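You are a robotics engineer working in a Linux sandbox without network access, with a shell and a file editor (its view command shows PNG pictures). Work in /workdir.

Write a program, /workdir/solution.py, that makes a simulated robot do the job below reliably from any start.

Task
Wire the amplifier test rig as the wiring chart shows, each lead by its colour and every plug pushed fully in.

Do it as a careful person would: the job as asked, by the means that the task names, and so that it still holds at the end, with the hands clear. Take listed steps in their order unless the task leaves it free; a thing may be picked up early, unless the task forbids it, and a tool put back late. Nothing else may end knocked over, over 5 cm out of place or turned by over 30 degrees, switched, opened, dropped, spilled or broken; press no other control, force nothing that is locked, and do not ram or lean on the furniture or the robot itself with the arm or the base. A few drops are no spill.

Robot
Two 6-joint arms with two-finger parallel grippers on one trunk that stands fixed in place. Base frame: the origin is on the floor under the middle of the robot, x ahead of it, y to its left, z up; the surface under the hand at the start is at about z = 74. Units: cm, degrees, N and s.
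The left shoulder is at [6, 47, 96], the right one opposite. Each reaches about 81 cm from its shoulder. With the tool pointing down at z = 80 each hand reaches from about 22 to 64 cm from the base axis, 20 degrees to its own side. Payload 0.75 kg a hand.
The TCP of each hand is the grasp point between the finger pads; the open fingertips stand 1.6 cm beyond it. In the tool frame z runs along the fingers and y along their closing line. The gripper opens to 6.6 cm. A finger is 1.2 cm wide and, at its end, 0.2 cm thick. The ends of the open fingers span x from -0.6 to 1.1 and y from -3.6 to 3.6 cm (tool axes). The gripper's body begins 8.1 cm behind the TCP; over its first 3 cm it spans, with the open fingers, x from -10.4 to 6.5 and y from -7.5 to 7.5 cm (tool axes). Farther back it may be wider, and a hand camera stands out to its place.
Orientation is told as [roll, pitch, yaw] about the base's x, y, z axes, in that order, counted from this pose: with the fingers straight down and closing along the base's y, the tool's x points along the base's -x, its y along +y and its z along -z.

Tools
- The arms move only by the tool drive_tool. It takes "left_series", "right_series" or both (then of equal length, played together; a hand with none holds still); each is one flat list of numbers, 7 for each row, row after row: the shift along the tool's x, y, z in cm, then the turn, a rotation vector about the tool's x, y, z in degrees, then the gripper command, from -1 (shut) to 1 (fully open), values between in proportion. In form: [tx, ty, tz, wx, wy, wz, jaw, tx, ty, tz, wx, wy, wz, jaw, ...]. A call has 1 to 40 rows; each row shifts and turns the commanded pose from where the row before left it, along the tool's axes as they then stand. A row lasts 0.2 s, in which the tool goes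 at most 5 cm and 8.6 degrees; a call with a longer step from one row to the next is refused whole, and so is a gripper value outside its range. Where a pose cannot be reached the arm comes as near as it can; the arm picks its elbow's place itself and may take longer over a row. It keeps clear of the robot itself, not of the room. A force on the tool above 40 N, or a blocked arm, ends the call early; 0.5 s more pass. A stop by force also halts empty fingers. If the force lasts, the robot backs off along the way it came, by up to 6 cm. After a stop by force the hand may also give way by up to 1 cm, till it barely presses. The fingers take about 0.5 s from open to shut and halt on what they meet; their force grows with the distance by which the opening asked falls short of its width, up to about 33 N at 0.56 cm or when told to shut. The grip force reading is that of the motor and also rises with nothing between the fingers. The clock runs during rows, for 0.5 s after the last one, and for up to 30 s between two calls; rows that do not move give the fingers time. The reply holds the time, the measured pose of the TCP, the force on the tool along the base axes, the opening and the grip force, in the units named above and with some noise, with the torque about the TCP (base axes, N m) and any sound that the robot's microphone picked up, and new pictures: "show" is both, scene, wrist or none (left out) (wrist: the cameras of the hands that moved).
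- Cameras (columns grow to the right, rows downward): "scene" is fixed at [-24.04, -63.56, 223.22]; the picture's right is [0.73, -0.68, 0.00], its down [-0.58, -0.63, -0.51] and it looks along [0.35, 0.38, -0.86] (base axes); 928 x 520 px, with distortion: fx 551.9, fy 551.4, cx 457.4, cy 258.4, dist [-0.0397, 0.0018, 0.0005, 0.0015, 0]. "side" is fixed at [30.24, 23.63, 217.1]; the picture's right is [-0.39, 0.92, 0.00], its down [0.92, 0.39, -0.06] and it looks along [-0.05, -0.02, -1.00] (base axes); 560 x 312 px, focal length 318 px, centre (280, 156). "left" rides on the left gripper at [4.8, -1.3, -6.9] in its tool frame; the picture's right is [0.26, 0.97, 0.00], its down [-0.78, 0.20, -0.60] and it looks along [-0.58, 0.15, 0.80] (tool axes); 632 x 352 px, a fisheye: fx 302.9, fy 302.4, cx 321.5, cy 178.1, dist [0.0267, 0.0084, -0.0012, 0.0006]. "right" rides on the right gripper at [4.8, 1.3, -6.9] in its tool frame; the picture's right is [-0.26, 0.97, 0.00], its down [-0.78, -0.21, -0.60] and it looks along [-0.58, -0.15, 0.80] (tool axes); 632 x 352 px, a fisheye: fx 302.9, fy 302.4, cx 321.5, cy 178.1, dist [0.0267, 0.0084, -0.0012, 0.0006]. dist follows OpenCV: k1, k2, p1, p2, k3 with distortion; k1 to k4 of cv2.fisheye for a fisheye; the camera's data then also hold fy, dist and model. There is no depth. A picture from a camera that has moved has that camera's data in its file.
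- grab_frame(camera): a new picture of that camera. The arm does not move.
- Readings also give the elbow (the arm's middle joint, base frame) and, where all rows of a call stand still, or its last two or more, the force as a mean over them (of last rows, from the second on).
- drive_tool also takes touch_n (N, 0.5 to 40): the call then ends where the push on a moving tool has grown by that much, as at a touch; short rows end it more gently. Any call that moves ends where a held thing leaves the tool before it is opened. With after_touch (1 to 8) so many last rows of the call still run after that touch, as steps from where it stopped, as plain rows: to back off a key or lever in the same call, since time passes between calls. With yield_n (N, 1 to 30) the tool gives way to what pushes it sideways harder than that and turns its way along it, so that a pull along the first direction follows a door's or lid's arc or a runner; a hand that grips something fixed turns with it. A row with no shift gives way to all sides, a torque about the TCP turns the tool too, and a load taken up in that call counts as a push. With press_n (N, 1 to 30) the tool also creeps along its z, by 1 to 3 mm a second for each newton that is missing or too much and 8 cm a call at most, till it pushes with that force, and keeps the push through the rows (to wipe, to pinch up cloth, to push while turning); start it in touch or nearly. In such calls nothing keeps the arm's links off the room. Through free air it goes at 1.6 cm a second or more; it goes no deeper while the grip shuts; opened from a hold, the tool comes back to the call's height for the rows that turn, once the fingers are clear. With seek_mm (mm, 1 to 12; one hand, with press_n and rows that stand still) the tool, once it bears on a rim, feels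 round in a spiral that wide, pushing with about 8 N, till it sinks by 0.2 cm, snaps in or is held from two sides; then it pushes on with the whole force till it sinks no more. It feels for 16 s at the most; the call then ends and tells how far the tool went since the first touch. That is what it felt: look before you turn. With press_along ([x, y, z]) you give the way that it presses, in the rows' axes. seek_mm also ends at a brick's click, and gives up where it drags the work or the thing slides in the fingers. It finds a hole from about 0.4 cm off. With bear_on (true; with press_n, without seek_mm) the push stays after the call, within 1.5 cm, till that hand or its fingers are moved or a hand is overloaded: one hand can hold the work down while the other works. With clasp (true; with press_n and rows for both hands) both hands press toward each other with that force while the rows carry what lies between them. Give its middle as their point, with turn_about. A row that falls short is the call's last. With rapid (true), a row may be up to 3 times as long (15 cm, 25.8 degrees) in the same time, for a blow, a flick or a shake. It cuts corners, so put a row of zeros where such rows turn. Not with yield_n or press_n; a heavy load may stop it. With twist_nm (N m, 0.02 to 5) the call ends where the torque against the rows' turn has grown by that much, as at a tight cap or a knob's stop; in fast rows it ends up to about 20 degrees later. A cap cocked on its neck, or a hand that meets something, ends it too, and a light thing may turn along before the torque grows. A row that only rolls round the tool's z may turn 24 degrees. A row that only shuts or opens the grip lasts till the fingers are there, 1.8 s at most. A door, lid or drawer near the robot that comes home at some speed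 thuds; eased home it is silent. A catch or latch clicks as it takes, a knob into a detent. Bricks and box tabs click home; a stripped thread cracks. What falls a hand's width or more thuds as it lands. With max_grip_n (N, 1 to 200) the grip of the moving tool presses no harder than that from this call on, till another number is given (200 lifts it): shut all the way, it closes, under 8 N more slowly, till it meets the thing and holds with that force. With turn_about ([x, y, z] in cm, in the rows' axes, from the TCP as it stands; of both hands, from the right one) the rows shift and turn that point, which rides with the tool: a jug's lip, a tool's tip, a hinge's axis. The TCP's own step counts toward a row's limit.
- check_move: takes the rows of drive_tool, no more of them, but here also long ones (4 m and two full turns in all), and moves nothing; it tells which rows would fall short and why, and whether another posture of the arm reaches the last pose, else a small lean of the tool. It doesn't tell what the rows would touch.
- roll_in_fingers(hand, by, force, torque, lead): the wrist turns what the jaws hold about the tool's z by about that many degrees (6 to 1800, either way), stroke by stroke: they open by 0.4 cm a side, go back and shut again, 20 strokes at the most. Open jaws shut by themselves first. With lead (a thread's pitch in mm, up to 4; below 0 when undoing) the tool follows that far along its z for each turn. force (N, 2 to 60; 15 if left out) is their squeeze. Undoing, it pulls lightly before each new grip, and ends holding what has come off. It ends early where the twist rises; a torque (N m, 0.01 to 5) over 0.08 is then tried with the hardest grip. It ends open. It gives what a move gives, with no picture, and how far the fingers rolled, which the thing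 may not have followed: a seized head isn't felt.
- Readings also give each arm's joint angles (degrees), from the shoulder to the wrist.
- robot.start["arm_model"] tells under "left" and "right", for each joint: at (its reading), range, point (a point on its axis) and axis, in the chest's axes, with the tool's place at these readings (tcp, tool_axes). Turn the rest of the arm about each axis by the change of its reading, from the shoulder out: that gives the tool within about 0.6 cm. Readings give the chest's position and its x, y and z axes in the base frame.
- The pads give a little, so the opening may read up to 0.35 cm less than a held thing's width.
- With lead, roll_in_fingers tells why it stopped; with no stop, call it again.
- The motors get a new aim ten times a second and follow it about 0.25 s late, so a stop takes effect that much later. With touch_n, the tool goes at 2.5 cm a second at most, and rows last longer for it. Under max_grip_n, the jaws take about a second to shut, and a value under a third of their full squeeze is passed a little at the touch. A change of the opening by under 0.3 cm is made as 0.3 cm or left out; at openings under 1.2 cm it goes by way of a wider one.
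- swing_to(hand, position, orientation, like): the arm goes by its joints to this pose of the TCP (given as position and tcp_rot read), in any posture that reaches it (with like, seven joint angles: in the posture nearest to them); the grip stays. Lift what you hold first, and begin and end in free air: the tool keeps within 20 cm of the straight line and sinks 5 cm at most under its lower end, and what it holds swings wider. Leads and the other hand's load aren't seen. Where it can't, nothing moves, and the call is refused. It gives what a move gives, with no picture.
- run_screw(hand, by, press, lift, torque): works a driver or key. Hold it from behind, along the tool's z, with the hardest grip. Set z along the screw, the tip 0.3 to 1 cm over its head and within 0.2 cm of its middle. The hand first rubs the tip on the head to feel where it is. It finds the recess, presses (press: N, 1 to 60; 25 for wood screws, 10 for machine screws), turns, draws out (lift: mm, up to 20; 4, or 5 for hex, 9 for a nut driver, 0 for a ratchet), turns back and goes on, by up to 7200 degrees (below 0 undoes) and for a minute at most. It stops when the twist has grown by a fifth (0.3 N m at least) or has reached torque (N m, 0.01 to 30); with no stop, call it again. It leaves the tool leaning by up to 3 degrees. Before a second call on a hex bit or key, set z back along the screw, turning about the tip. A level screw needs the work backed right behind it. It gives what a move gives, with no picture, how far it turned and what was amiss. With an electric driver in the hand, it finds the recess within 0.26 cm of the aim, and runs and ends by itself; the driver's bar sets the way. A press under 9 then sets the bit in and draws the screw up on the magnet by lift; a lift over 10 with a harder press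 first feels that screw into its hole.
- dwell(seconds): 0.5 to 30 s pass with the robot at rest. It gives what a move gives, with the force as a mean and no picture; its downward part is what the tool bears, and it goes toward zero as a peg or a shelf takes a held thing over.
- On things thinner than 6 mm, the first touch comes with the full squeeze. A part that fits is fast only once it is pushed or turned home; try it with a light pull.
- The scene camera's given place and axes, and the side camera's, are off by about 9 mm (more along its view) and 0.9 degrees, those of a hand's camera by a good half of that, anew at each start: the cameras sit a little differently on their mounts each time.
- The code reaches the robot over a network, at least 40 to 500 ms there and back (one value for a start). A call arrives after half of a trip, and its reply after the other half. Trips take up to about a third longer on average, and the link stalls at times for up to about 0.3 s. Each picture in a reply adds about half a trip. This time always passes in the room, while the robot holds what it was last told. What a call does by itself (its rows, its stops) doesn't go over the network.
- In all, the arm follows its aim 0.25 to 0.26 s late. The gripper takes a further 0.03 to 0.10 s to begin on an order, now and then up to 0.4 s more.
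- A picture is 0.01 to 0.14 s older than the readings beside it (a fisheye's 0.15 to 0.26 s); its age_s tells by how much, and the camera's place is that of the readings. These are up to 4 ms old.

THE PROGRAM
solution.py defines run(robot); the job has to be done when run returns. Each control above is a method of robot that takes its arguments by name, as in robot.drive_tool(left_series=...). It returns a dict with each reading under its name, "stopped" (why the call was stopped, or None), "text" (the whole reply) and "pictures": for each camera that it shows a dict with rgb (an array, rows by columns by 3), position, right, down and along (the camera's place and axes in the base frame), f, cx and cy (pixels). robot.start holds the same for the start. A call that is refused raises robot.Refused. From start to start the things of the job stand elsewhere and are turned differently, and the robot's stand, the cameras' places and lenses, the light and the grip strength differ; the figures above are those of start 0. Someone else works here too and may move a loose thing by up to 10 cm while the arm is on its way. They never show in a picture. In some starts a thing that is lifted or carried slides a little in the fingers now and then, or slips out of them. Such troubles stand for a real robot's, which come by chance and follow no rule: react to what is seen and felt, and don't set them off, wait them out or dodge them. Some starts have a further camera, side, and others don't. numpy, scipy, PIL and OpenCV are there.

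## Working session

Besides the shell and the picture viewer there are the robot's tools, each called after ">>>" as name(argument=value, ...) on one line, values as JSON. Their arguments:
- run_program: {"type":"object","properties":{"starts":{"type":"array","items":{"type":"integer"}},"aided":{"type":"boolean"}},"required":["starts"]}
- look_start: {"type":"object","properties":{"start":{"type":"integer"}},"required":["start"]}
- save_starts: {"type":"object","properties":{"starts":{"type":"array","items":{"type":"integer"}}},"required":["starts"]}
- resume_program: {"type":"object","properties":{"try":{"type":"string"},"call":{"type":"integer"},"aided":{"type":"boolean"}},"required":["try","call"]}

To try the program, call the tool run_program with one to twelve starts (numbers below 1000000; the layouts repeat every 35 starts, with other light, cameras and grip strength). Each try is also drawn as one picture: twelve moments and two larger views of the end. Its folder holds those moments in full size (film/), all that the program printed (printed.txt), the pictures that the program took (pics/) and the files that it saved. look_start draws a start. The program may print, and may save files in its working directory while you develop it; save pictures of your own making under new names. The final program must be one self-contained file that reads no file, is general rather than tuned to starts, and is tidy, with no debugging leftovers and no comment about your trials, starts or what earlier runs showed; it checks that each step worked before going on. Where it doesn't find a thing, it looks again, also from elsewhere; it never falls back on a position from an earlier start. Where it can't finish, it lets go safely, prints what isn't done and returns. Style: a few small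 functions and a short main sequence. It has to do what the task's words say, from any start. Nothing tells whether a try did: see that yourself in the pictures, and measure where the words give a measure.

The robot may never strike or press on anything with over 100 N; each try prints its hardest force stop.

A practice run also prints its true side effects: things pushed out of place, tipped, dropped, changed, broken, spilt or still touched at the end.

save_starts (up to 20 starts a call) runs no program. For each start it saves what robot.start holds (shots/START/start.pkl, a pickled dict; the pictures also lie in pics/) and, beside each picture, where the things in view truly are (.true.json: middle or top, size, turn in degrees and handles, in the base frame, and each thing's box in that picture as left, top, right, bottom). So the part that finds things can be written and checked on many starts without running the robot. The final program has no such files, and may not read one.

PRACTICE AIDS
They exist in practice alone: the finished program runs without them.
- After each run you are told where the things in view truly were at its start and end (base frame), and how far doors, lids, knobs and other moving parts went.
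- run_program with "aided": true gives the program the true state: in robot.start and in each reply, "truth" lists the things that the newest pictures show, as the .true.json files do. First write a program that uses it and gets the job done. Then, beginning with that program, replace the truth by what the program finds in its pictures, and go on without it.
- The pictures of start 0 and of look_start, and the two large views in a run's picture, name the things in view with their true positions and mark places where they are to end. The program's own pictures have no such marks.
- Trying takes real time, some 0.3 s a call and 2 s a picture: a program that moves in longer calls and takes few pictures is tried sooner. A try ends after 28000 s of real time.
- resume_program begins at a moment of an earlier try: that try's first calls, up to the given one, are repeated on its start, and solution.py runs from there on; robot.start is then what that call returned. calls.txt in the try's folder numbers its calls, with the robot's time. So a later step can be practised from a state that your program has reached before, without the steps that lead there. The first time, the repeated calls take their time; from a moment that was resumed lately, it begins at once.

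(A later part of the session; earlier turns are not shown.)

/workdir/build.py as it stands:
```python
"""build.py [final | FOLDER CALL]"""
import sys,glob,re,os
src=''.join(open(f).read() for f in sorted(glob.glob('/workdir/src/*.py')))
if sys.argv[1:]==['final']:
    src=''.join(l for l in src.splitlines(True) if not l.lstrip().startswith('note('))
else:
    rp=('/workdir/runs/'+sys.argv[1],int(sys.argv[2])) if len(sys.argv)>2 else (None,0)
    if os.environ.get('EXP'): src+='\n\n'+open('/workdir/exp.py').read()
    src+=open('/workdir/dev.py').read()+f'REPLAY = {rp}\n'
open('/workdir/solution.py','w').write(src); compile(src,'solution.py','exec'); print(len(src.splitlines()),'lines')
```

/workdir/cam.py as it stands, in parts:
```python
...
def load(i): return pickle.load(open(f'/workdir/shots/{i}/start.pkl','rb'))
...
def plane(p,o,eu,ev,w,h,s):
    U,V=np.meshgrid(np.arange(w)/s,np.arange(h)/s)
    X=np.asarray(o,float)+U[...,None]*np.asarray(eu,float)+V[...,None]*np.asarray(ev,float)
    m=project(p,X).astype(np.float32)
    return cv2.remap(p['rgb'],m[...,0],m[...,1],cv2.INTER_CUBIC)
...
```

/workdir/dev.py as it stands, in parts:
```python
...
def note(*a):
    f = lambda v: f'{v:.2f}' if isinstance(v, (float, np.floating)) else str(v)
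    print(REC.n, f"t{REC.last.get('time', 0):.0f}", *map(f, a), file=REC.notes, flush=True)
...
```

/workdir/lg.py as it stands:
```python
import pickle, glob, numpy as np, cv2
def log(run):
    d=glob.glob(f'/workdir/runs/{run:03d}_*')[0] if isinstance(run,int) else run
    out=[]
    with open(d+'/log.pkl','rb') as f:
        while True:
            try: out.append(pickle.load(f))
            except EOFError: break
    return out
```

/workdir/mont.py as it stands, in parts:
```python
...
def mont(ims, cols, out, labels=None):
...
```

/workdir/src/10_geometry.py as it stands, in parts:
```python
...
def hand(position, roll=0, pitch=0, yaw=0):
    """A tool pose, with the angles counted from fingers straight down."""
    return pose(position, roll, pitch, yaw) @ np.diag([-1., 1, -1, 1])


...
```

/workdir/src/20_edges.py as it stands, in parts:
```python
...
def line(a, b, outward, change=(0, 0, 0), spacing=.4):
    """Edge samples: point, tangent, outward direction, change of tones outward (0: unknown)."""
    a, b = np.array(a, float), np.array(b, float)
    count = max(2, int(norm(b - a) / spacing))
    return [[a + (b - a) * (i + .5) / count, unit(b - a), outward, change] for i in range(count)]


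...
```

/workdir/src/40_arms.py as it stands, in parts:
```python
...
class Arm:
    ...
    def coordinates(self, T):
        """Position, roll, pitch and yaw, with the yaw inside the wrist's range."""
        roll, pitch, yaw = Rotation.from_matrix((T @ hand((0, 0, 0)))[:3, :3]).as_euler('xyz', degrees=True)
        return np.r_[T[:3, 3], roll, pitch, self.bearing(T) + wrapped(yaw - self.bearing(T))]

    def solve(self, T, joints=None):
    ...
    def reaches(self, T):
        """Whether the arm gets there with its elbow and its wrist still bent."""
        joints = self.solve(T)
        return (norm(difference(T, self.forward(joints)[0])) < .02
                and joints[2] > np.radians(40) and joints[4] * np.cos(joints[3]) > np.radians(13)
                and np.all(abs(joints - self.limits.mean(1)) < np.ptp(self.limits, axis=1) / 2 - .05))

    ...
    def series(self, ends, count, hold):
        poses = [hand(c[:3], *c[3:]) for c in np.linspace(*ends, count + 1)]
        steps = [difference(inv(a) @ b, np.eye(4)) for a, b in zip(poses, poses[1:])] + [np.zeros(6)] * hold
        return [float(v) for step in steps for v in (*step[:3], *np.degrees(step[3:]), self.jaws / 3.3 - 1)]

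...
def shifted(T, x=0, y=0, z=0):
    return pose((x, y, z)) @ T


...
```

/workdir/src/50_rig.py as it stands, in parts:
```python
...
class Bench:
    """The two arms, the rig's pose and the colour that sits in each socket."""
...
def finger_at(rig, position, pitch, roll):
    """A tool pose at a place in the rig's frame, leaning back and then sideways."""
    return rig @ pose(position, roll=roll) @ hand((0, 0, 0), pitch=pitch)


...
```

```bash
cd /workdir && for r in runs/019_start*; do echo $r; tail -3 $r/printed.txt | cut -c1-200; done; ls runs/020_start0/film
```

```text
runs/019_start1
r 25.8 cmd [ 33. -62.  84.] err [-0.06  0.58 -0.2 ] rerr [ 1.3 -0.5  0.2] F [-8.48, 7.21, 0.13] w 3.31 
l 27.9 cmd [36. 45. 90.] err [ 0.23 -0.21 -0.24] rerr [-0.9  1.1 -0.1] F [12.6, 2.18, -1.05] w 3.31 
r 27.9 cmd [ 36. -45.  90.] err [-0.01 -0.08 -0.52] rerr [1.6 1.  0.1] F [11.49, -2.17, -1.19] w 3.31 
runs/019_start10
r 29.4 cmd [ 33. -62.  84.] err [-0.05  0.58 -0.31] rerr [ 1.3 -0.5  0.1] F [-9.21, 7.69, 0.63] w 3.3 
l 31.9 cmd [36. 45. 90.] err [ 0.14  0.   -0.23] rerr [-0.5  0.4 -0.4] F [10.68, 2.01, -1.53] w 3.3 
r 31.9 cmd [ 36. -45.  90.] err [-0.04  0.12 -0.43] rerr [1.4 0.5 0.1] F [11.59, -2.33, -1.5] w 3.3 
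runs/019_start14
r 26.6 cmd [ 33. -62.  84.] err [0.14 0.51 0.12] rerr [-0.  -0.6 -0.2] F [-8.56, 8.57, 1.57] w 3.29 
l 28.8 cmd [36. 45. 90.] err [-0.16 -0.21 -0.64] rerr [-0.3  1.4 -0.1] F [5.81, 1.37, -4.66] w 3.29 
r 28.8 cmd [ 36. -45.  90.] err [-0.05 -0.01 -0.4 ] rerr [0.  0.9 0.3] F [8.42, -1.51, -3.14] w 3.29 
runs/019_start19
r 24.9 cmd [ 33. -62.  84.] err [ 0.13  0.5  -0.17] rerr [ 1.  -0.5  0.1] F [-7.84, 6.84, 1.29] w 3.3 
l 26.9 cmd [36. 45. 90.] err [-0.03 -0.11 -0.61] rerr [-1.1  1.1 -0.2] F [9.69, 1.56, -2.62] w 3.3 
r 26.9 cmd [ 36. -45.  90.] err [-0.09  0.18 -0.66] rerr [1.4 1.6 0.2] F [6.64, -1.68, -4.03] w 3.3 
runs/019_start23
r 29.8 cmd [ 33. -62.  84.] err [0.12 0.04 0.39] rerr [-0.3 -0.6  0.1] F [-7.3, 6.02, 0.93] w 3.3 
l 32.3 cmd [36. 45. 90.] err [-0.04 -0.14 -0.46] rerr [-0.9  1.2 -0. ] F [11.36, 1.56, -2.9] w 3.28 
r 32.3 cmd [ 36. -45.  90.] err [-0.07 -0.19 -0.53] rerr [-0.1  1.3  0.4] F [7.74, -1.34, -4.41] w 3.3 
runs/019_start33
r 27.8 cmd [ 33. -62.  84.] err [0.17 0.26 0.19] rerr [-0.2 -0.7 -0.1] F [-9.22, 7.83, -0.13] w 3.29 
l 30.1 cmd [36. 45. 90.] err [ 0.02  0.   -0.42] rerr [-0.3  0.9 -0.1] F [11.73, 2.11, -1.98] w 3.29 
r 30.1 cmd [ 36. -45.  90.] err [ 0.22  0.03 -0.33] rerr [0.2 0.6 0.1] F [12.32, -2.0, -1.38] w 3.29 
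runs/019_start34
r 26.9 cmd [ 33. -62.  84.] err [-0.02  0.26  0.18] rerr [-0.2 -0.3  0. ] F [-9.08, 7.47, 0.04] w 3.3 
l 29.2 cmd [36. 45. 90.] err [-0.12  0.03 -0.24] rerr [-0.3  0.5 -0.2] F [11.34, 2.1, -0.7] w 3.3 
r 29.2 cmd [ 36. -45.  90.] err [ 0.11 -0.11 -0.34] rerr [-0.3  0.5  0.2] F [10.67, -1.82, -1.75] w 3.3 
runs/019_start7
r 25.7 cmd [ 33. -62.  84.] err [0.11 0.11 0.18] rerr [-0.5 -0.4 -0.1] F [-7.31, 6.23, 0.32] w 3.29 
l 27.8 cmd [36. 45. 90.] err [ 0.19 -0.02 -0.26] rerr [-1.   0.5 -0.1] F [11.05, 1.97, -1.9] w 3.29 
r 27.8 cmd [ 36. -45.  90.] err [-0.06 -0.28 -0.42] rerr [-0.3  0.9  0.1] F [10.39, -1.59, -1.56] w 3.29 
00_0s.png
01_28s.png
02_45s.png
03_67s.png
04_85s.png
05_111s.png
06_133s.png
07_168s.png
08_197s.png
09_250s.png
10_293s.png
11_356s.png
```

```bash
cd /workdir && python - <<'E'
import cv2,numpy as np
a=cv2.imread('runs/020_start0/film/11_356s.png'); print(a.shape)
ims=[cv2.resize(cv2.imread(f'shots/{s}/pics/000_side.png'),None,fx=1.3,fy=1.3) for s in (0,1,7,14)]
cv2.imwrite('v/b.png',np.vstack([np.hstack(ims[:2]),np.hstack(ims[2:])]))
E
```

```text
(400, 640, 3)
```

View /workdir/runs/020_start0/film/11_356s.png

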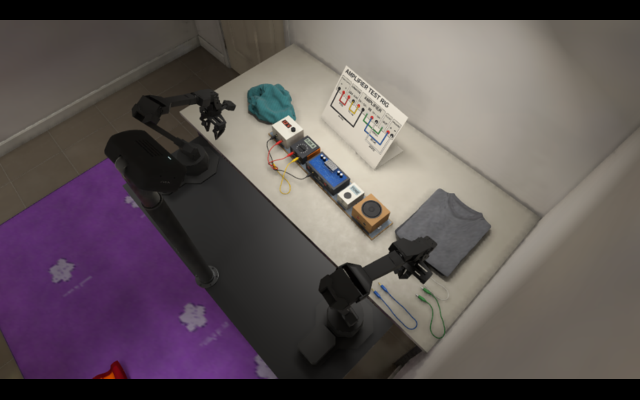

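View /workdir/v/b.png

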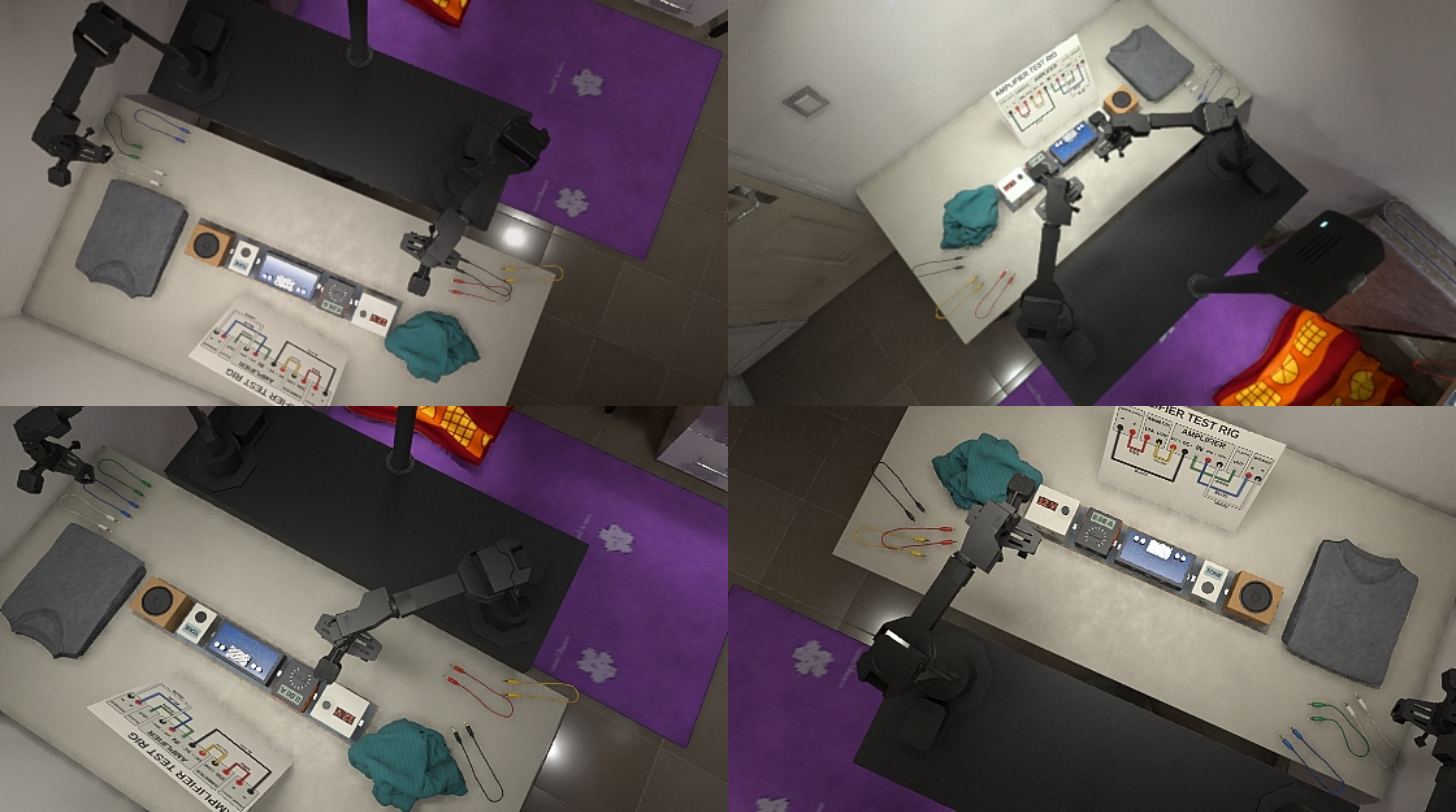

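```bash
cd /workdir && cat > exp.py <<'E'
def run(robot):
    bench = Bench(robot); L, R = bench.arms
    def check(arm, T, via):
        ps = [arm.coordinates(arm.tool), arm.coordinates(via), arm.coordinates(T)]
        rows = arm.series(ps[:2], 4, 0) + arm.series(ps[1:], 3, 0)
        return robot.check_move(**{arm.side + '_series': rows})
    L.jaws = R.jaws = 1
    r = check(L, hand((20, 10, 79.4), 0, -15), hand((30, 15, 92), 0, -15)); print({k: v for k, v in r.items() if k != 'pictures'})
    for y in (30, 20, 10, 0, -8):
        for x in (10, 14, 17, 20, 23):
            T = hand((x, y, 79.4), 0, -15)
            r = check(L, T, hand((30, y, 90), 0, -15)); note('near', x, y, L.reaches(T), r['text'][:260].replace('\n', ' | '))
    for x, y, roll, pitch in ((36, 16, 30, -15), (36, 18, 35, -15), (36, 20, 35, -15), (36, 22, 35, -15), (43, 12, 30, -18), (43, 16, 35, -18), (43, 18, 35, -18)):
        T = finger_at(np.eye(4), (x, y, 79.6), pitch, roll)
        r = check(R, T, shifted(T, y=-6, z=8)); note('far', x, y, R.reaches(T), np.degrees(R.solve(T)), r['text'][:260].replace('\n', ' | '))
    note(np.round(L.points, 1), L.rest[:3, 3])
E
EXP=1 python build.py
```

```text
920 lines
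```

>>> run_program(starts=[7], aided=true)

```text
start 7: the program ran to its end; ended at 3 s after 33 calls; force stops 0; side effects: none; picture: runs/023_start7/film.png
truly, at the start (base frame, cm): patch lead middle [27.5, 55.3, 74.2]; banana plug middle [24.8, 44.2, 74.6], turned 180.0 degrees; banana plug middle [28.6, 44.2, 74.6], turned 180.0 degrees; patch lead middle [17.3, 69.9, 74.1]; banana plug middle [20.4, 59.0, 74.6], turned -154.0 degrees; banana plug middle [23.9, 60.6, 74.6], turned -154.0 degrees; patch lead middle [46.0, 62.7, 74.2]; banana plug middle [38.1, 54.5, 74.6], turned 145.0 degrees; banana plug middle [41.2, 52.3, 74.6], turned 145.0 degrees; patch lead middle [22.6, -79.5, 74.2]; jack plug middle [21.4, -68.3, 74.6], turned -4.0 degrees; jack plug middle [25.2, -68.5, 74.6], turned -4.0 degrees; patch lead middle [30.8, -78.3, 74.2]; banana plug middle [29.4, -67.0, 74.6], turned -3.0 degrees; banana plug middle [33.2, -67.1, 74.6], turned -3.0 degrees; patch lead middle [38.5, -81.3, 74.2]
truly, at the end (base frame, cm): patch lead middle [27.5, 55.3, 74.2]; banana plug middle [24.8, 44.2, 74.6], turned 180.0 degrees; banana plug middle [28.6, 44.2, 74.6], turned 180.0 degrees; patch lead middle [17.3, 69.9, 74.1]; banana plug middle [20.4, 59.0, 74.6], turned -154.0 degrees; banana plug middle [23.9, 60.6, 74.6], turned -154.0 degrees; patch lead middle [46.0, 62.7, 74.2]; banana plug middle [38.1, 54.5, 74.6], turned 145.0 degrees; banana plug middle [41.2, 52.3, 74.6], turned 145.0 degrees; patch lead middle [22.6, -79.5, 74.2]; jack plug middle [21.4, -68.3, 74.6], turned -4.0 degrees; jack plug middle [25.2, -68.5, 74.6], turned -4.0 degrees; patch lead middle [30.8, -78.3, 74.2]; banana plug middle [29.4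, -67.0, 74.6], turned -3.0 degrees; banana plug middle [33.2, -67.1, 74.6], turned -3.0 degrees; patch lead middle [38.5, -81.3, 74.2]
degrees; no clear posture reaches the last pose from here; it does with the tool turned by [0.0, 15.0, 0.0] degrees about the base axes)", 'truth': [{'name': 'patch lead', 'centre': [27.5, 55.3, 74.2], 'corners': [[24.8, 46.7, 74.6], [28.6, 46.7, 74.6], [29.6, 62.4, 74.2], [26.3, 62.2, 74.2]], 'top_z': 74.6}, {'name': 'banana plug', 'centre': [24.8, 44.2, 74.6], 'size': [1.1, 1.1, 5.1], 'yaw': 180.0, 'tilt': 90, 'foot_top_z': [74.0, 75.1]}, {'name': 'banana plug', 'centre': [28.6, 44.2, 74.6], 'size': [1.1, 1.1, 5.1], 'yaw': 180.0, 'tilt': 90, 'foot_top_z': [74.0, 75.1]}, {'name': 'patch lead', 'centre': [17.3, 69.9, 74.1], 'corners': [[13.0, 75.6, 73.7], [19.4, 61.2, 74.6], [22.8, 62.8, 74.6], [16.1, 77.0, 74.0]], 'top_z': 74.6}, {'name': 'banana plug', 'centre': [20.4, 59.0, 74.6], 'size': [1.1, 1.1, 5.1], 'yaw': -154.0, 'tilt': 90, 'foot_top_z': [74.0, 75.1]}, {'name': 'banana plug', 'centre': [23.9, 60.6, 74.6], 'size': [1.1, 1.1, 5.1], 'yaw': -154.0, 'tilt': 90, 'foot_top_z': [74.0, 75.1]}, {'name': 'patch lead', 'centre': [46.0, 62.7, 74.2], 'corners': [[39.5, 56.6, 74.6], [42.6, 54.4, 74.6], [51.5, 67.7, 74.2], [48.7, 69.7, 74.2]], 'top_z': 74.6}, {'name': 'banana plug', 'centre': [38.1, 54.5, 74.6], 'size': [1.1, 1.1, 5.1], 'yaw': 145.0, 'tilt': 90, 'foot_top_z': [74.0, 75.1]}, {'name': 'banana plug', 'centre': [41.2, 52.3, 74.6], 'size': [1.1, 1.1, 5.1], 'yaw': 145.0, 'tilt': 90, 'foot_top_z': [74.0, 75.1]}, {'name': 'patch lead', 'centre': [22.6, -79.5, 74.2], 'corners': [[20.8, -86.3, 74.2], [24.0, -86.4, 74.2], [25.1, -70.9, 74.6], [21.3, -70.7, 74.6]], 'top_z': 74.6}, {'name': 'jack plug', 'centre': [21.4, -68.3, 74.6], 'size':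 [1.1, 1.1, 4.9], 'yaw': -4.0, 'tilt': 90, 'foot_top_z': [74.0, 75.1]}, {'name': 'jack plug', 'centre': [25.2, -68.5, 74.6], 'size': [1.1, 1.1, 4.9], 'yaw': -4.0, 'tilt': 90, 'foot_top_z': [74.0, 75.1]}, {'name': 'patch lead', 'centre': [30.8, -78.3, 74.2], 'corners': [[28.9, -85.3, 74.2], [32.2, -85.7, 74.2], [33.1, -69.6, 74.6], [29.3, -69.5, 74.6]], 'top_z': 74.6}, {'name': 'banana plug', 'centre': [29.4, -67.0, 74.6], 'size': [1.1, 1.1, 5.1], 'yaw': -3.0, 'tilt': 90, 'foot_top_z': [74.0, 75.1]}, {'name': 'banana plug', 'centre': [33.2, -67.1, 74.6], 'size': [1.1, 1.1, 5.1], 'yaw': -3.0, 'tilt': 90, 'foot_top_z': [74.0, 75.1]}, {'name': 'patch lead', 'centre': [38.5, -81.3, 74.2], 'corners': [[36.6, -72.7, 74.6], [37.1, -88.3, 74.2], [40.3, -88.1, 74.2], [40.4, -72.7, 74.6]], 'top_z': 74.6}]}
calls 33 sim None real 7
```

```bash
cd /workdir && grep -v TEXT runs/023_start7/notes.txt | cut -c1-330
```

```text
2 t0 near 10 30 True left hand would fall short: row 6, 7 (row 6: the arm would meet the robot's body; short by 2.0 cm and 0.0 degrees; no clear posture reaches the last pose from here)
3 t0 near 14 30 True left hand would fall short: row 7 (row 7: the arm would meet the robot's body; short by 6.0 cm and 0.0 degrees; no clear posture reaches the last pose from here)
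4 t0 near 17 30 True left hand would fall short: row 7 (row 7: the arm would meet the robot's body; short by 3.4 cm and 0.0 degrees; no clear posture reaches the last pose from here)
5 t0 near 20 30 True left hand would fall short: row 7 (row 7: the arm would meet the robot's body; short by 1.1 cm and 0.0 degrees; no clear posture reaches the last pose from here; it does with the tool turned by [0.0, 15.0, 0.0] degrees about the base axes)
6 t0 near 23 30 True every row is in reach
7 t0 near 10 20 True left hand would fall short: row 6, 7 (row 6: the arm would meet the robot's body; short by 2.0 cm and 0.0 degrees; no clear posture reaches the last pose from here)
8 t0 near 14 20 True left hand would fall short: row 7 (row 7: the arm would meet the robot's body; short by 6.0 cm and 0.0 degrees; no clear posture reaches the last pose from here)
9 t0 near 17 20 True left hand would fall short: row 7 (row 7: the arm would meet the robot's body; short by 3.4 cm and 0.0 degrees; no clear posture reaches the last pose from here)
10 t0 near 20 20 True left hand would fall short: row 7 (row 7: the arm would meet the robot's body; short by 0.9 cm and 0.0 degrees; no clear posture reaches the last pose from here; it does with the tool turned by [0.0, 15.0, 0.0] degrees about the base axes)
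11 t0 near 23 20 True every row is in reach
12 t0 near 10 10 True left hand would fall short: row 6, 7 (row 6: the arm would meet the robot's body; short by 2.0 cm and 0.0 degrees; no clear posture reaches the last pose from here)
13 t0 near 14 10 True left hand would fall short: row 7 (row 7: the arm would meet the robot's body; short by 5.9 cm and 0.0 degrees; no clear posture reaches the last pose from here)
14 t0 near 17 10 True left hand would fall short: row 7 (row 7: the arm would meet the robot's body; short by 3.3 cm and 0.0 degrees; no clear posture reaches the last pose from here)
15 t0 near 20 10 True left hand would fall short: row 7 (row 7: the arm would meet the robot's body; short by 0.8 cm and 0.0 degrees; no clear posture reaches the last pose from here; it does with the tool turned by [0.0, 15.0, 0.0] degrees about the base axes)
16 t0 near 23 10 True every row is in reach
17 t0 near 10 0 True left hand would fall short: row 6, 7 (row 6: the arm would meet the robot's body; short by 1.9 cm and 0.0 degrees; no clear posture reaches the last pose from here)
18 t0 near 14 0 True left hand would fall short: row 7 (row 7: the arm would meet the robot's body; short by 5.8 cm and 0.0 degrees; no clear posture reaches the last pose from here)
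19 t0 near 17 0 True left hand would fall short: row 7 (row 7: the arm would meet the robot's body; short by 3.1 cm and 0.0 degrees; no clear posture reaches the last pose from here)
20 t0 near 20 0 True left hand would fall short: row 7 (row 7: the arm would meet the robot's body; short by 0.6 cm and 0.0 degrees; no clear posture reaches the last pose from here; it does with the tool turned by [0.0, 15.0, 0.0] degrees about the base axes)
21 t0 near 23 0 True every row is in reach
22 t0 near 10 -8 True left hand would fall short: row 6, 7 (row 6: the arm would meet the robot's body; short by 1.8 cm and 0.0 degrees; no clear posture reaches the last pose from here)
23 t0 near 14 -8 True left hand would fall short: row 7 (row 7: the arm would meet the robot's body; short by 5.7 cm and 0.0 degrees; no clear posture reaches the last pose from here)
24 t0 near 17 -8 True left hand would fall short: row 7 (row 7: the arm would meet the robot's body; short by 3.1 cm and 0.0 degrees; no clear posture reaches the last pose from here)
25 t0 near 20 -8 True left hand would fall short: row 7 (row 7: the arm would meet the robot's body; short by 0.5 cm and 0.0 degrees; no clear posture reaches the last pose from here; it does with the tool turned by [-20.0, 21.0, -6.0] degrees about the base axes)
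26 t0 near 23 -8 True every row is in reach
27 t0 far 36 16 False [65.03 64.79 38.85 -2.51 43.22 70.33] every row is in reach
28 t0 far 36 18 False [65.27 67.92 34.3  -0.22 40.1  70.08] every row is in reach
29 t0 far 36 20 False [66.05 84.11  1.58 -0.72 56.61 70.92] right hand would fall short: row 7 (row 7: joint 2 at its end (1 is at the shoulder); short by 2.1 cm and 0.0 degrees; no clear posture reaches the last pose from here; it does with the tool turned by [29.0, -4.0, 7.0] degrees about the base axes)
30 t0 far 36 22 False [66.79 85.74 -1.71 -1.14 58.18 71.68] right hand would fall short: row 6, 7 (row 6: joint 2 at its end (1 is at the shoulder); short by 1.6 cm and 0.0 degrees; no clear posture reaches the last pose from here)
31 t0 far 43 12 True [58.07 63.09 42.79 -0.9  39.6  63.39] every row is in reach
32 t0 far 43 16 False [59.38 77.18 16.04  0.98 47.99 64.63] right hand would fall short: row 7 (row 7: joint 2 at its end (1 is at the shoulder); short by 1.0 cm and 0.0 degrees; no clear posture reaches the last pose from here; it does with the tool turned by [28.0, -5.0, 8.0] degrees about the base axes)
33 t0 far 43 18 False [60.32 84.98  0.26  0.16 55.88 65.93] right hand would fall short: row 6, 7 (row 6: joint 2 at its end (1 is at the shoulder); short by 0.6 cm and 0.0 degrees; no clear posture reaches the last pose from here)
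33 t0 [[  6.   47.   91.2]
 [  6.   47.   96. ]
 [ 16.6  37.2 123. ]
 [ 31.   23.8 119.6]
 [ 38.2  17.1 118. ]
 [ 38.2  17.2 107.5]] [38.07 17.28 98.  ]
```

```bash
cd /workdir && cat cam.py | head -60; python - <<'E'
import pickle
s=pickle.load(open('/workdir/shots/7/start.pkl','rb'))
print({k:(v if k!='rgb' else v.shape) for k,v in s['pictures']['scene'].items()})
print({k:(v if k!='rgb' else v.shape) for k,v in s['pictures']['side'].items()})
E
cat mont.py
```

```text
import numpy as np, cv2, pickle, json
def load(i): return pickle.load(open(f'/workdir/shots/{i}/start.pkl','rb'))
def truth(i):
    return json.load(open(f'/workdir/shots/{i}/pics/000_left.true.json'))['things']
def project(p, X):
    X=np.asarray(X,float)-np.asarray(p['position'])
    x,y,z=X@np.asarray(p['right']),X@np.asarray(p['down']),X@np.asarray(p['along'])
    fy=p.get('fy',p['f']); m=p.get('model')
    if m=='fisheye':
        r=np.hypot(x,y)+1e-12; t=np.arctan2(r,z); k=p['dist']; t2=t*t
        td=t*(1+t2*(k[0]+t2*(k[1]+t2*(k[2]+t2*k[3]))))
        u,v=x/r*td,y/r*td
    else:
        u,v=x/z,y/z
        if m=='radial':
            k1,k2,p1,p2,k3=p['dist']; r2=u*u+v*v; g=1+r2*(k1+r2*(k2+r2*k3))
            u,v=u*g+2*p1*u*v+p2*(r2+2*u*u), v*g+p1*(r2+2*v*v)+2*p2*u*v
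    return np.stack([p['f']*u+p['cx'],fy*v+p['cy']],-1)
def plane(p,o,eu,ev,w,h,s):
    U,V=np.meshgrid(np.arange(w)/s,np.arange(h)/s)
    X=np.asarray(o,float)+U[...,None]*np.asarray(eu,float)+V[...,None]*np.asarray(ev,float)
    m=project(p,X).astype(np.float32)
    return cv2.remap(p['rgb'],m[...,0],m[...,1],cv2.INTER_CUBIC)
def rays(p,uv):
    uv=np.asarray(uv,float); u=(uv[...,0]-p['cx'])/p['f']; v=(uv[...,1]-p['cy'])/p.get('fy',p['f'])
    if p.get('model')=='fisheye':
        td=np.hypot(u,v)+1e-12; t=td.copy(); k=p['dist']
        for _ in range(8):
            t2=t*t; t=td/(1+t2*(k[0]+t2*(k[1]+t2*(k[2]+t2*k[3]))))
        x,y,z=u/td*np.sin(t),v/td*np.sin(t),np.cos(t)
    else: x,y,z=u,v,np.ones_like(u)
    d=x[...,None]*p['right']+y[...,None]*p['down']+z[...,None]*p['along']
    return d/np.linalg.norm(d,axis=-1,keepdims=True)
{'position': array([-26.92,  84.67, 209.3 ]), 'right': array([-0.8365, -0.548 ,  0.    ]), 'down': array([-0.4397,  0.6711, -0.597 ]), 'along': array([ 0.3272, -0.4993, -0.8023]), 'f': 506.8, 'cx': 457.4, 'cy': 258.4, 'fy': 506.4, 'dist': array([-0.0397,  0.0018,  0.0005,  0.0015,  0.    ]), 'model': 'radial', 'age_s': 0.029, 'rgb': (520, 928, 3)}
{'position': array([ 58.07,  32.46, 207.63]), 'right': array([-0.4967,  0.8679,  0.    ]), 'down': array([ 0.8297,  0.4748, -0.2934]), 'along': array([-0.2547, -0.1457, -0.956 ]), 'f': 363.7, 'cx': 280.0, 'cy': 156.0, 'age_s': 0.045, 'rgb': (312, 560, 3)}
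import cv2, numpy as np, sys
def mont(ims, cols, out, labels=None):
    h=max(i.shape[0] for i in ims); w=max(i.shape[1] for i in ims)
    rows=(len(ims)+cols-1)//cols
    M=np.zeros((rows*h,cols*w,3),np.uint8)
    for k,i in enumerate(ims):
        if i.ndim==2: i=cv2.cvtColor(i,cv2.COLOR_GRAY2BGR)
        r,c=divmod(k,cols); M[r*h:r*h+i.shape[0],c*w:c*w+i.shape[1]]=i
        if labels: cv2.putText(M,str(labels[k]),(c*w+4,r*h+16),0,0.5,(0,255,255),1)
    cv2.imwrite(out,M)
```

```bash
cd /workdir && cat > z2.py <<'E'
from cam import *; from mont import *
import sys
ims=[];lab=[]
for i in eval(sys.argv[1]):
    s=load(i); p=s['pictures']['side']; q=s['pictures']['scene']
    im=plane(p if p['along'][2]<q['along'][2] else q,(85,100,75),(0,-1,0),(-1,0,0),500,205,2.5)[...,::-1].copy()
    im=np.clip((im/255.)**.7*255,0,255).astype(np.uint8)
    for x in (20,30,40,50): cv2.line(im,(0,int((85-x)*2.5)),(12,int((85-x)*2.5)),(0,0,255),1); cv2.line(im,(488,int((85-x)*2.5)),(500,int((85-x)*2.5)),(0,0,255),1)
    cv2.line(im,(250,190),(250,205),(0,0,255),1)
    ims.append(im); lab.append(i)
mont(ims,3,'v/a.png',lab)
E
python z2.py "range(18)"; cp v/a.png v/b.png; python z2.py "range(18,35)"
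```

```text
(no output)
```

View /workdir/v/b.png

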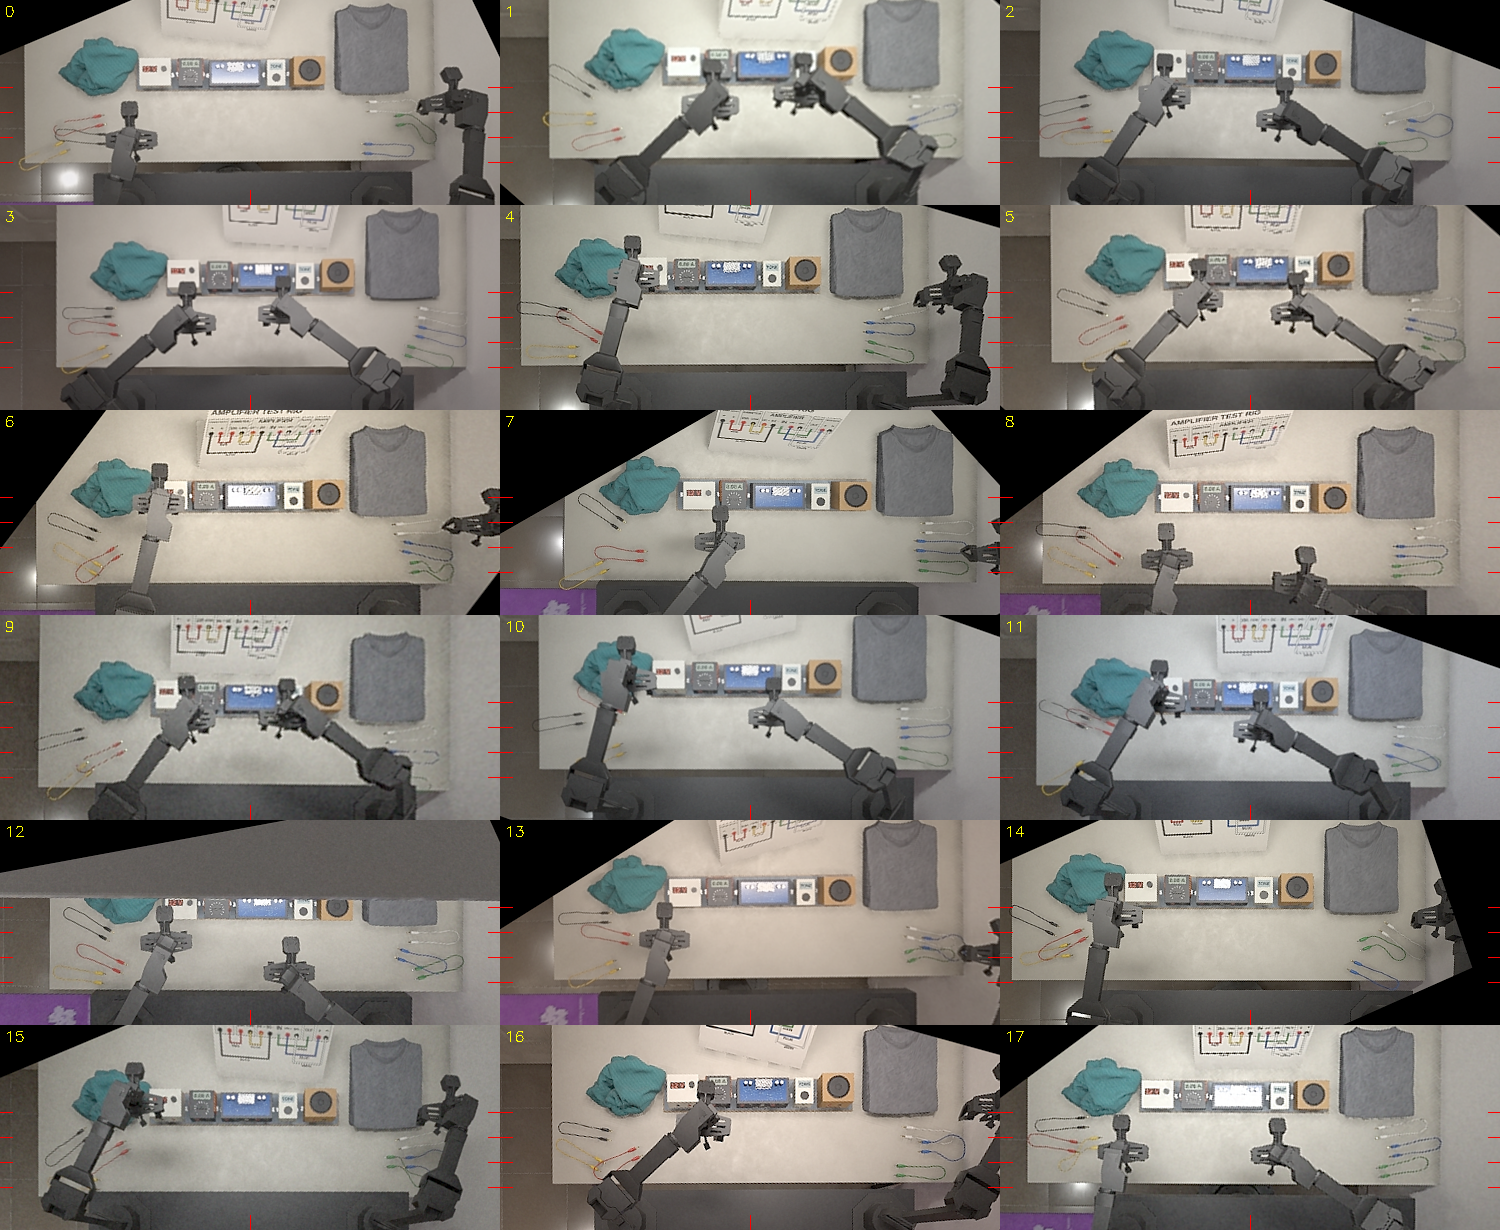

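View /workdir/v/a.png

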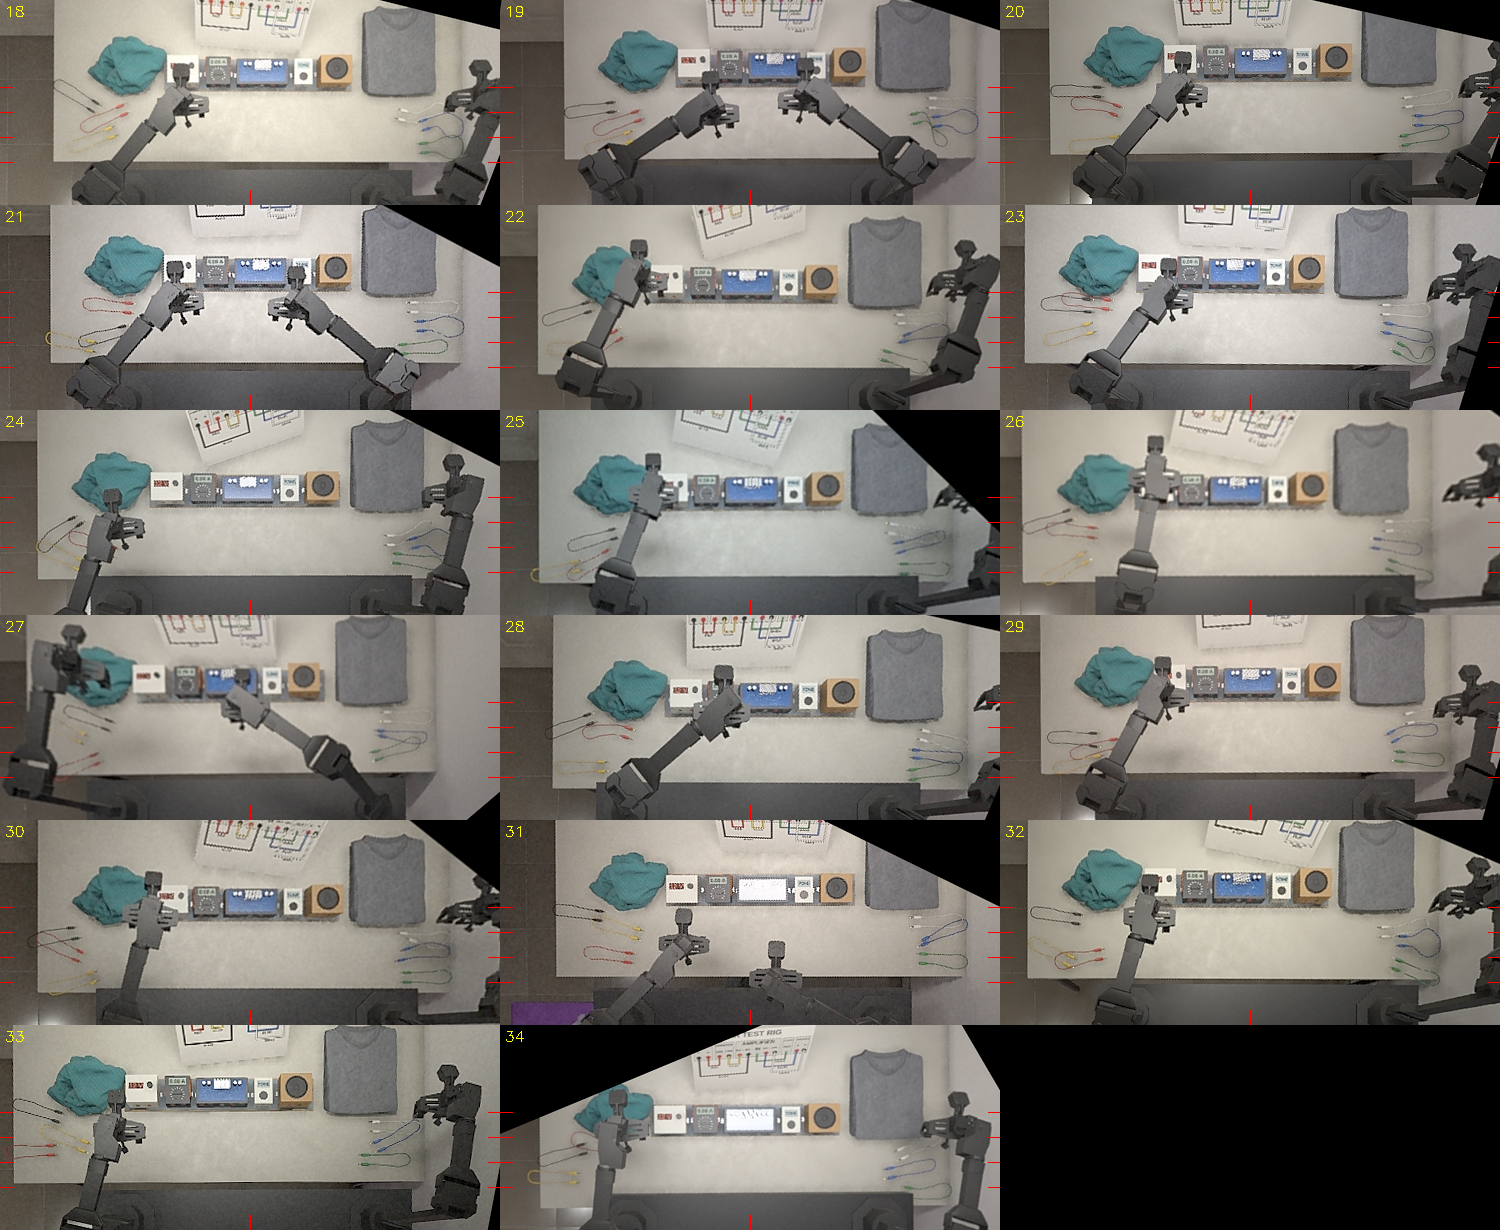

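```bash
cd /workdir && cat > z3.py <<'E'
from cam import *; from mont import *
S=5
def ortho(i,cam,z=80):
    p=load(i)['pictures'][cam]
    return plane(p,(85,100,z),(0,-1,0),(-1,0,0),200*S,82*S,S)
def feat(im):
    f=np.log(im.astype(np.float32)+25); return np.dstack([f[...,0]-f[...,2],f[...,1]-.5*(f[...,0]+f[...,2])])
T=feat(ortho(0,'side'))[(85-63)*S:(85-49)*S,(100-18)*S:(100+32)*S]
out=[]
for i in range(35):
    r=[]
    for cam in ('side','scene'):
        m=cv2.matchTemplate(feat(ortho(i,cam)),T,cv2.TM_CCOEFF_NORMED); _,v,_,(u,w)=cv2.minMaxLoc(m)
        r.append((round(v,2),round(50.95-(w/S-22),1),round(7.06-(u/S-82),1)))
    out.append(max(r)[1:]); print(i,r)
out=np.array(out); print(out.min(0),out.max(0))
im=ortho(0,'side',74.5)[...,::-1].copy(); im=cv2.resize(im,None,fx=1.5,fy=1.5)
for x in range(20,70,5): cv2.line(im,(0,int((85-x)*7.5)),(1500,int((85-x)*7.5)),(0,0,255),1); cv2.putText(im,str(x),(0,int((85-x)*7.5)),0,.5,(0,255,255))
cv2.imwrite('v/a.png',im)
E
python z3.py
```

```text
0 [(1.0, 51.0, 7.1), (0.71, 51.4, 7.3)]
1 [(0.8, 53.2, -4.3), (0.71, 52.0, -5.1)]
2 [(0.89, 52.2, 0.5), (0.69, 52.6, -1.7)]
3 [(0.88, 50.8, -4.9), (0.74, 51.0, -4.5)]
4 [(0.89, 51.8, 8.7), (0.66, 60.6, -32.5)]
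5 [(0.89, 53.4, -4.1), (0.75, 52.4, -2.9)]
6 [(0.88, 46.2, 0.9), (0.72, 48.0, 2.9)]
7 [(0.82, 46.2, -9.9), (0.68, 46.8, -9.1)]
8 [(0.84, 45.2, -1.7), (0.7, 66.4, -50.7)]
9 [(0.83, 46.0, 0.9), (0.71, 46.8, 4.1)]
10 [(0.88, 54.2, 0.5), (0.67, 51.4, 0.3)]
11 [(0.87, 47.2, 1.7), (0.58, 46.4, 0.9)]
12 [(0.76, 46.0, -3.9), (0.71, 65.0, -51.3)]
13 [(0.88, 52.0, -4.3), (0.72, 52.6, -5.9)]
14 [(0.94, 51.6, 11.5), (0.69, 52.2, 7.7)]
15 [(0.86, 47.0, 1.5), (0.59, 52.4, -35.5)]
16 [(0.85, 52.8, -4.1), (0.68, 71.8, -46.9)]
17 [(0.91, 51.8, 5.5), (0.68, 68.3, -38.5)]
18 [(0.91, 50.6, -3.9), (0.74, 51.8, -3.9)]
19 [(0.84, 52.6, -9.1), (0.67, 66.2, -53.9)]
20 [(0.87, 54.6, -3.5), (0.7, 49.4, -5.5)]
21 [(0.89, 52.8, -3.5), (0.7, 71.6, -52.9)]
22 [(0.85, 47.8, 1.7), (0.72, 47.2, -0.5)]
23 [(0.84, 52.0, 7.1), (0.67, 49.6, 3.9)]
24 [(0.95, 48.2, 1.1), (0.74, 44.2, 1.9)]
25 [(0.86, 47.2, 0.5), (0.69, 60.2, -42.5)]
26 [(0.85, 47.2, 7.3), (0.71, 50.2, 4.3)]
27 [(0.74, 52.2, 6.9), (0.68, 51.0, 6.7)]
28 [(0.84, 46.6, -5.3), (0.73, 46.8, -4.3)]
29 [(0.87, 52.8, 0.9), (0.7, 52.6, -0.3)]
30 [(0.87, 46.8, 1.1), (0.66, 66.2, -41.3)]
31 [(0.88, 52.8, -4.9), (0.6, 68.2, -52.9)]
32 [(0.82, 52.4, 5.5), (0.69, 51.4, 2.7)]
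33 [(0.86, 53.0, 11.7), (0.69, 71.2, -33.9)]
34 [(0.93, 42.8, 1.1), (0.62, 58.8, -39.7)]
[42.8 -9.9] [54.6 11.7]
```

View /workdir/v/a.png

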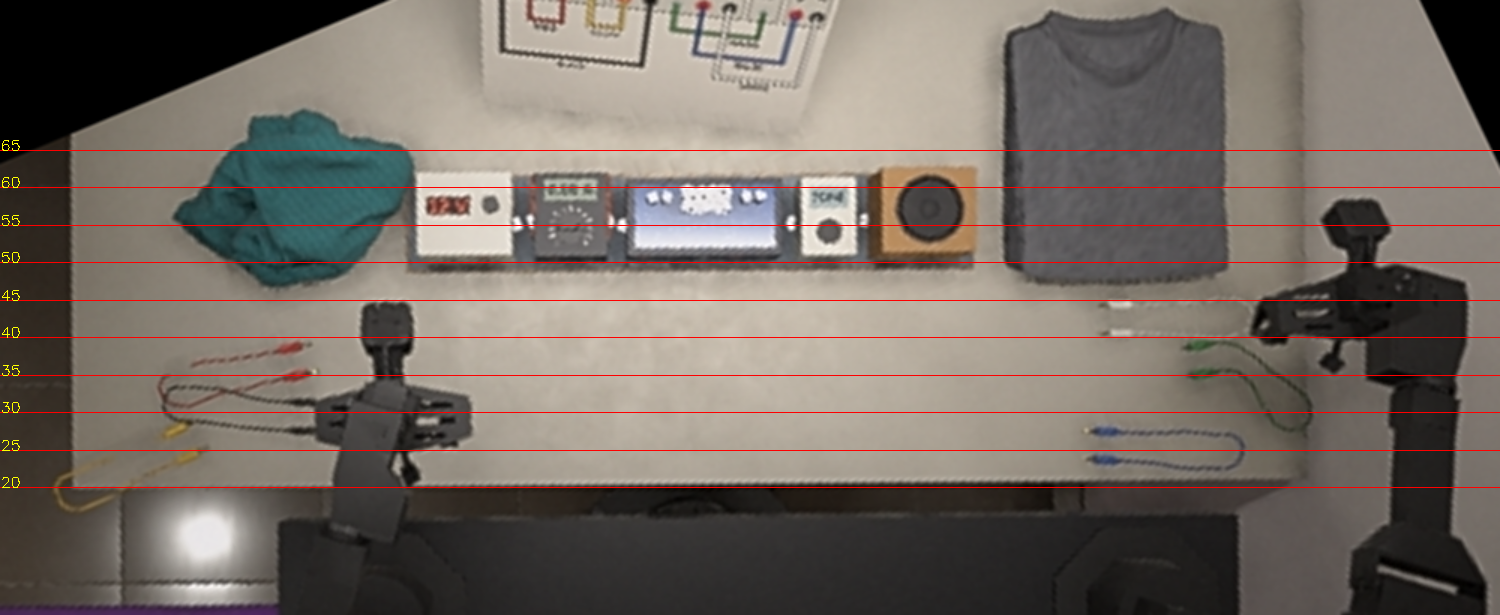

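```bash
cd /workdir && python - <<'E'
from lg import *
L=log('runs/023_start7')
for k in (1,6): print({a:b for a,b in L[k][2].items() if a!='truth'})
L=log('runs/020_start0')
print({a:b for a,b in L[37][2].items() if a not in('truth','pictures')})
E
```

```text
{'stopped': None, 'text': "left hand would fall short: row 7 (row 7: the arm would meet the robot's body; short by 0.7 cm and 0.0 degrees; no clear posture reaches the last pose from here; it does with the tool turned by [0.0, 15.0, 0.0] degrees about the base axes)", 'left hand would fall short': "row 7 (row 7: the arm would meet the robot's body; short by 0.7 cm and 0.0 degrees; no clear posture reaches the last pose from here; it does with the tool turned by [0.0, 15.0, 0.0] degrees about the base axes)", 'pictures': {}}
{'stopped': None, 'text': 'every row is in reach', 'every row is in reach': '', 'pictures': {}}
{'stopped': None, 'text': "time: 81.9\nleft_position: [38.1, 21.21, 79.56]\nleft_tcp_rot: [-1.2, -24.6, 1.1]\nleft_ft_force: [-16.3, 7.4, 5.9]\nleft_mean force: [-15.15, 7.32, 5.45]\nleft_torque: [0.21, 0.2, 0.15]\nleft_gripper_width: 1.02\nleft_gripper_force: 33.7\nleft_joint angles: [47.0, 22.0, 0.0, 120.8, -43.0, 25.7, 85.1]\nleft_elbow: [17.4, 34.8, 121.61]\nright_position: [28.36, -51.8, 96.39]\nright_tcp_rot: [0.9, 8.5, -2.0]\nright_ft_force: [2.8, -0.9, -1.9]\nright_mean force: [3.77, -0.39, -1.61]\nright_torque: [0.02, -0.07, -0.01]\nright_gripper_width: 0.0\nright_gripper_force: 25.7\nright_joint angles: [-11.6, -15.6, 0.0, 125.8, -0.5, 78.4, -9.4]\nright_elbow: [3.69, -46.5, 126.51]\nleft joints allow a turn about the tool's z of: [260.0, -90.0]\nchest position: [-0.02, -0.01, 96.0]\nchest axes: [[1.0, 0.0, 0.0002], [0.0, 1.0, 0.0], [-0.0002, 0.0, 1.0]]", 'time': 81.9, 'left_position': [38.1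, 21.21, 79.56], 'left_tcp_rot': [-1.2, -24.6, 1.1], 'left_ft_force': [-16.3, 7.4, 5.9], 'left_mean force': [-15.15, 7.32, 5.45], 'left_torque': [0.21, 0.2, 0.15], 'left_gripper_width': 1.02, 'left_gripper_force': 33.7, 'left_joint angles': [47.0, 22.0, 0.0, 120.8, -43.0, 25.7, 85.1], 'left_elbow': [17.4, 34.8, 121.61], 'right_position': [28.36, -51.8, 96.39], 'right_tcp_rot': [0.9, 8.5, -2.0], 'right_ft_force': [2.8, -0.9, -1.9], 'right_mean force': [3.77, -0.39, -1.61], 'right_torque': [0.02, -0.07, -0.01], 'right_gripper_width': 0.0, 'right_gripper_force': 25.7, 'right_joint angles': [-11.6, -15.6, 0.0, 125.8, -0.5, 78.4, -9.4], 'right_elbow': [3.69, -46.5, 126.51], "left joints allow a turn about the tool's z of": [260.0, -90.0], 'chest position': [-0.02, -0.01, 96.0], 'chest axes': [[1.0, 0.0, 0.0002], [0.0, 1.0, 0.0], [-0.0002, 0.0, 1.0]]}
```

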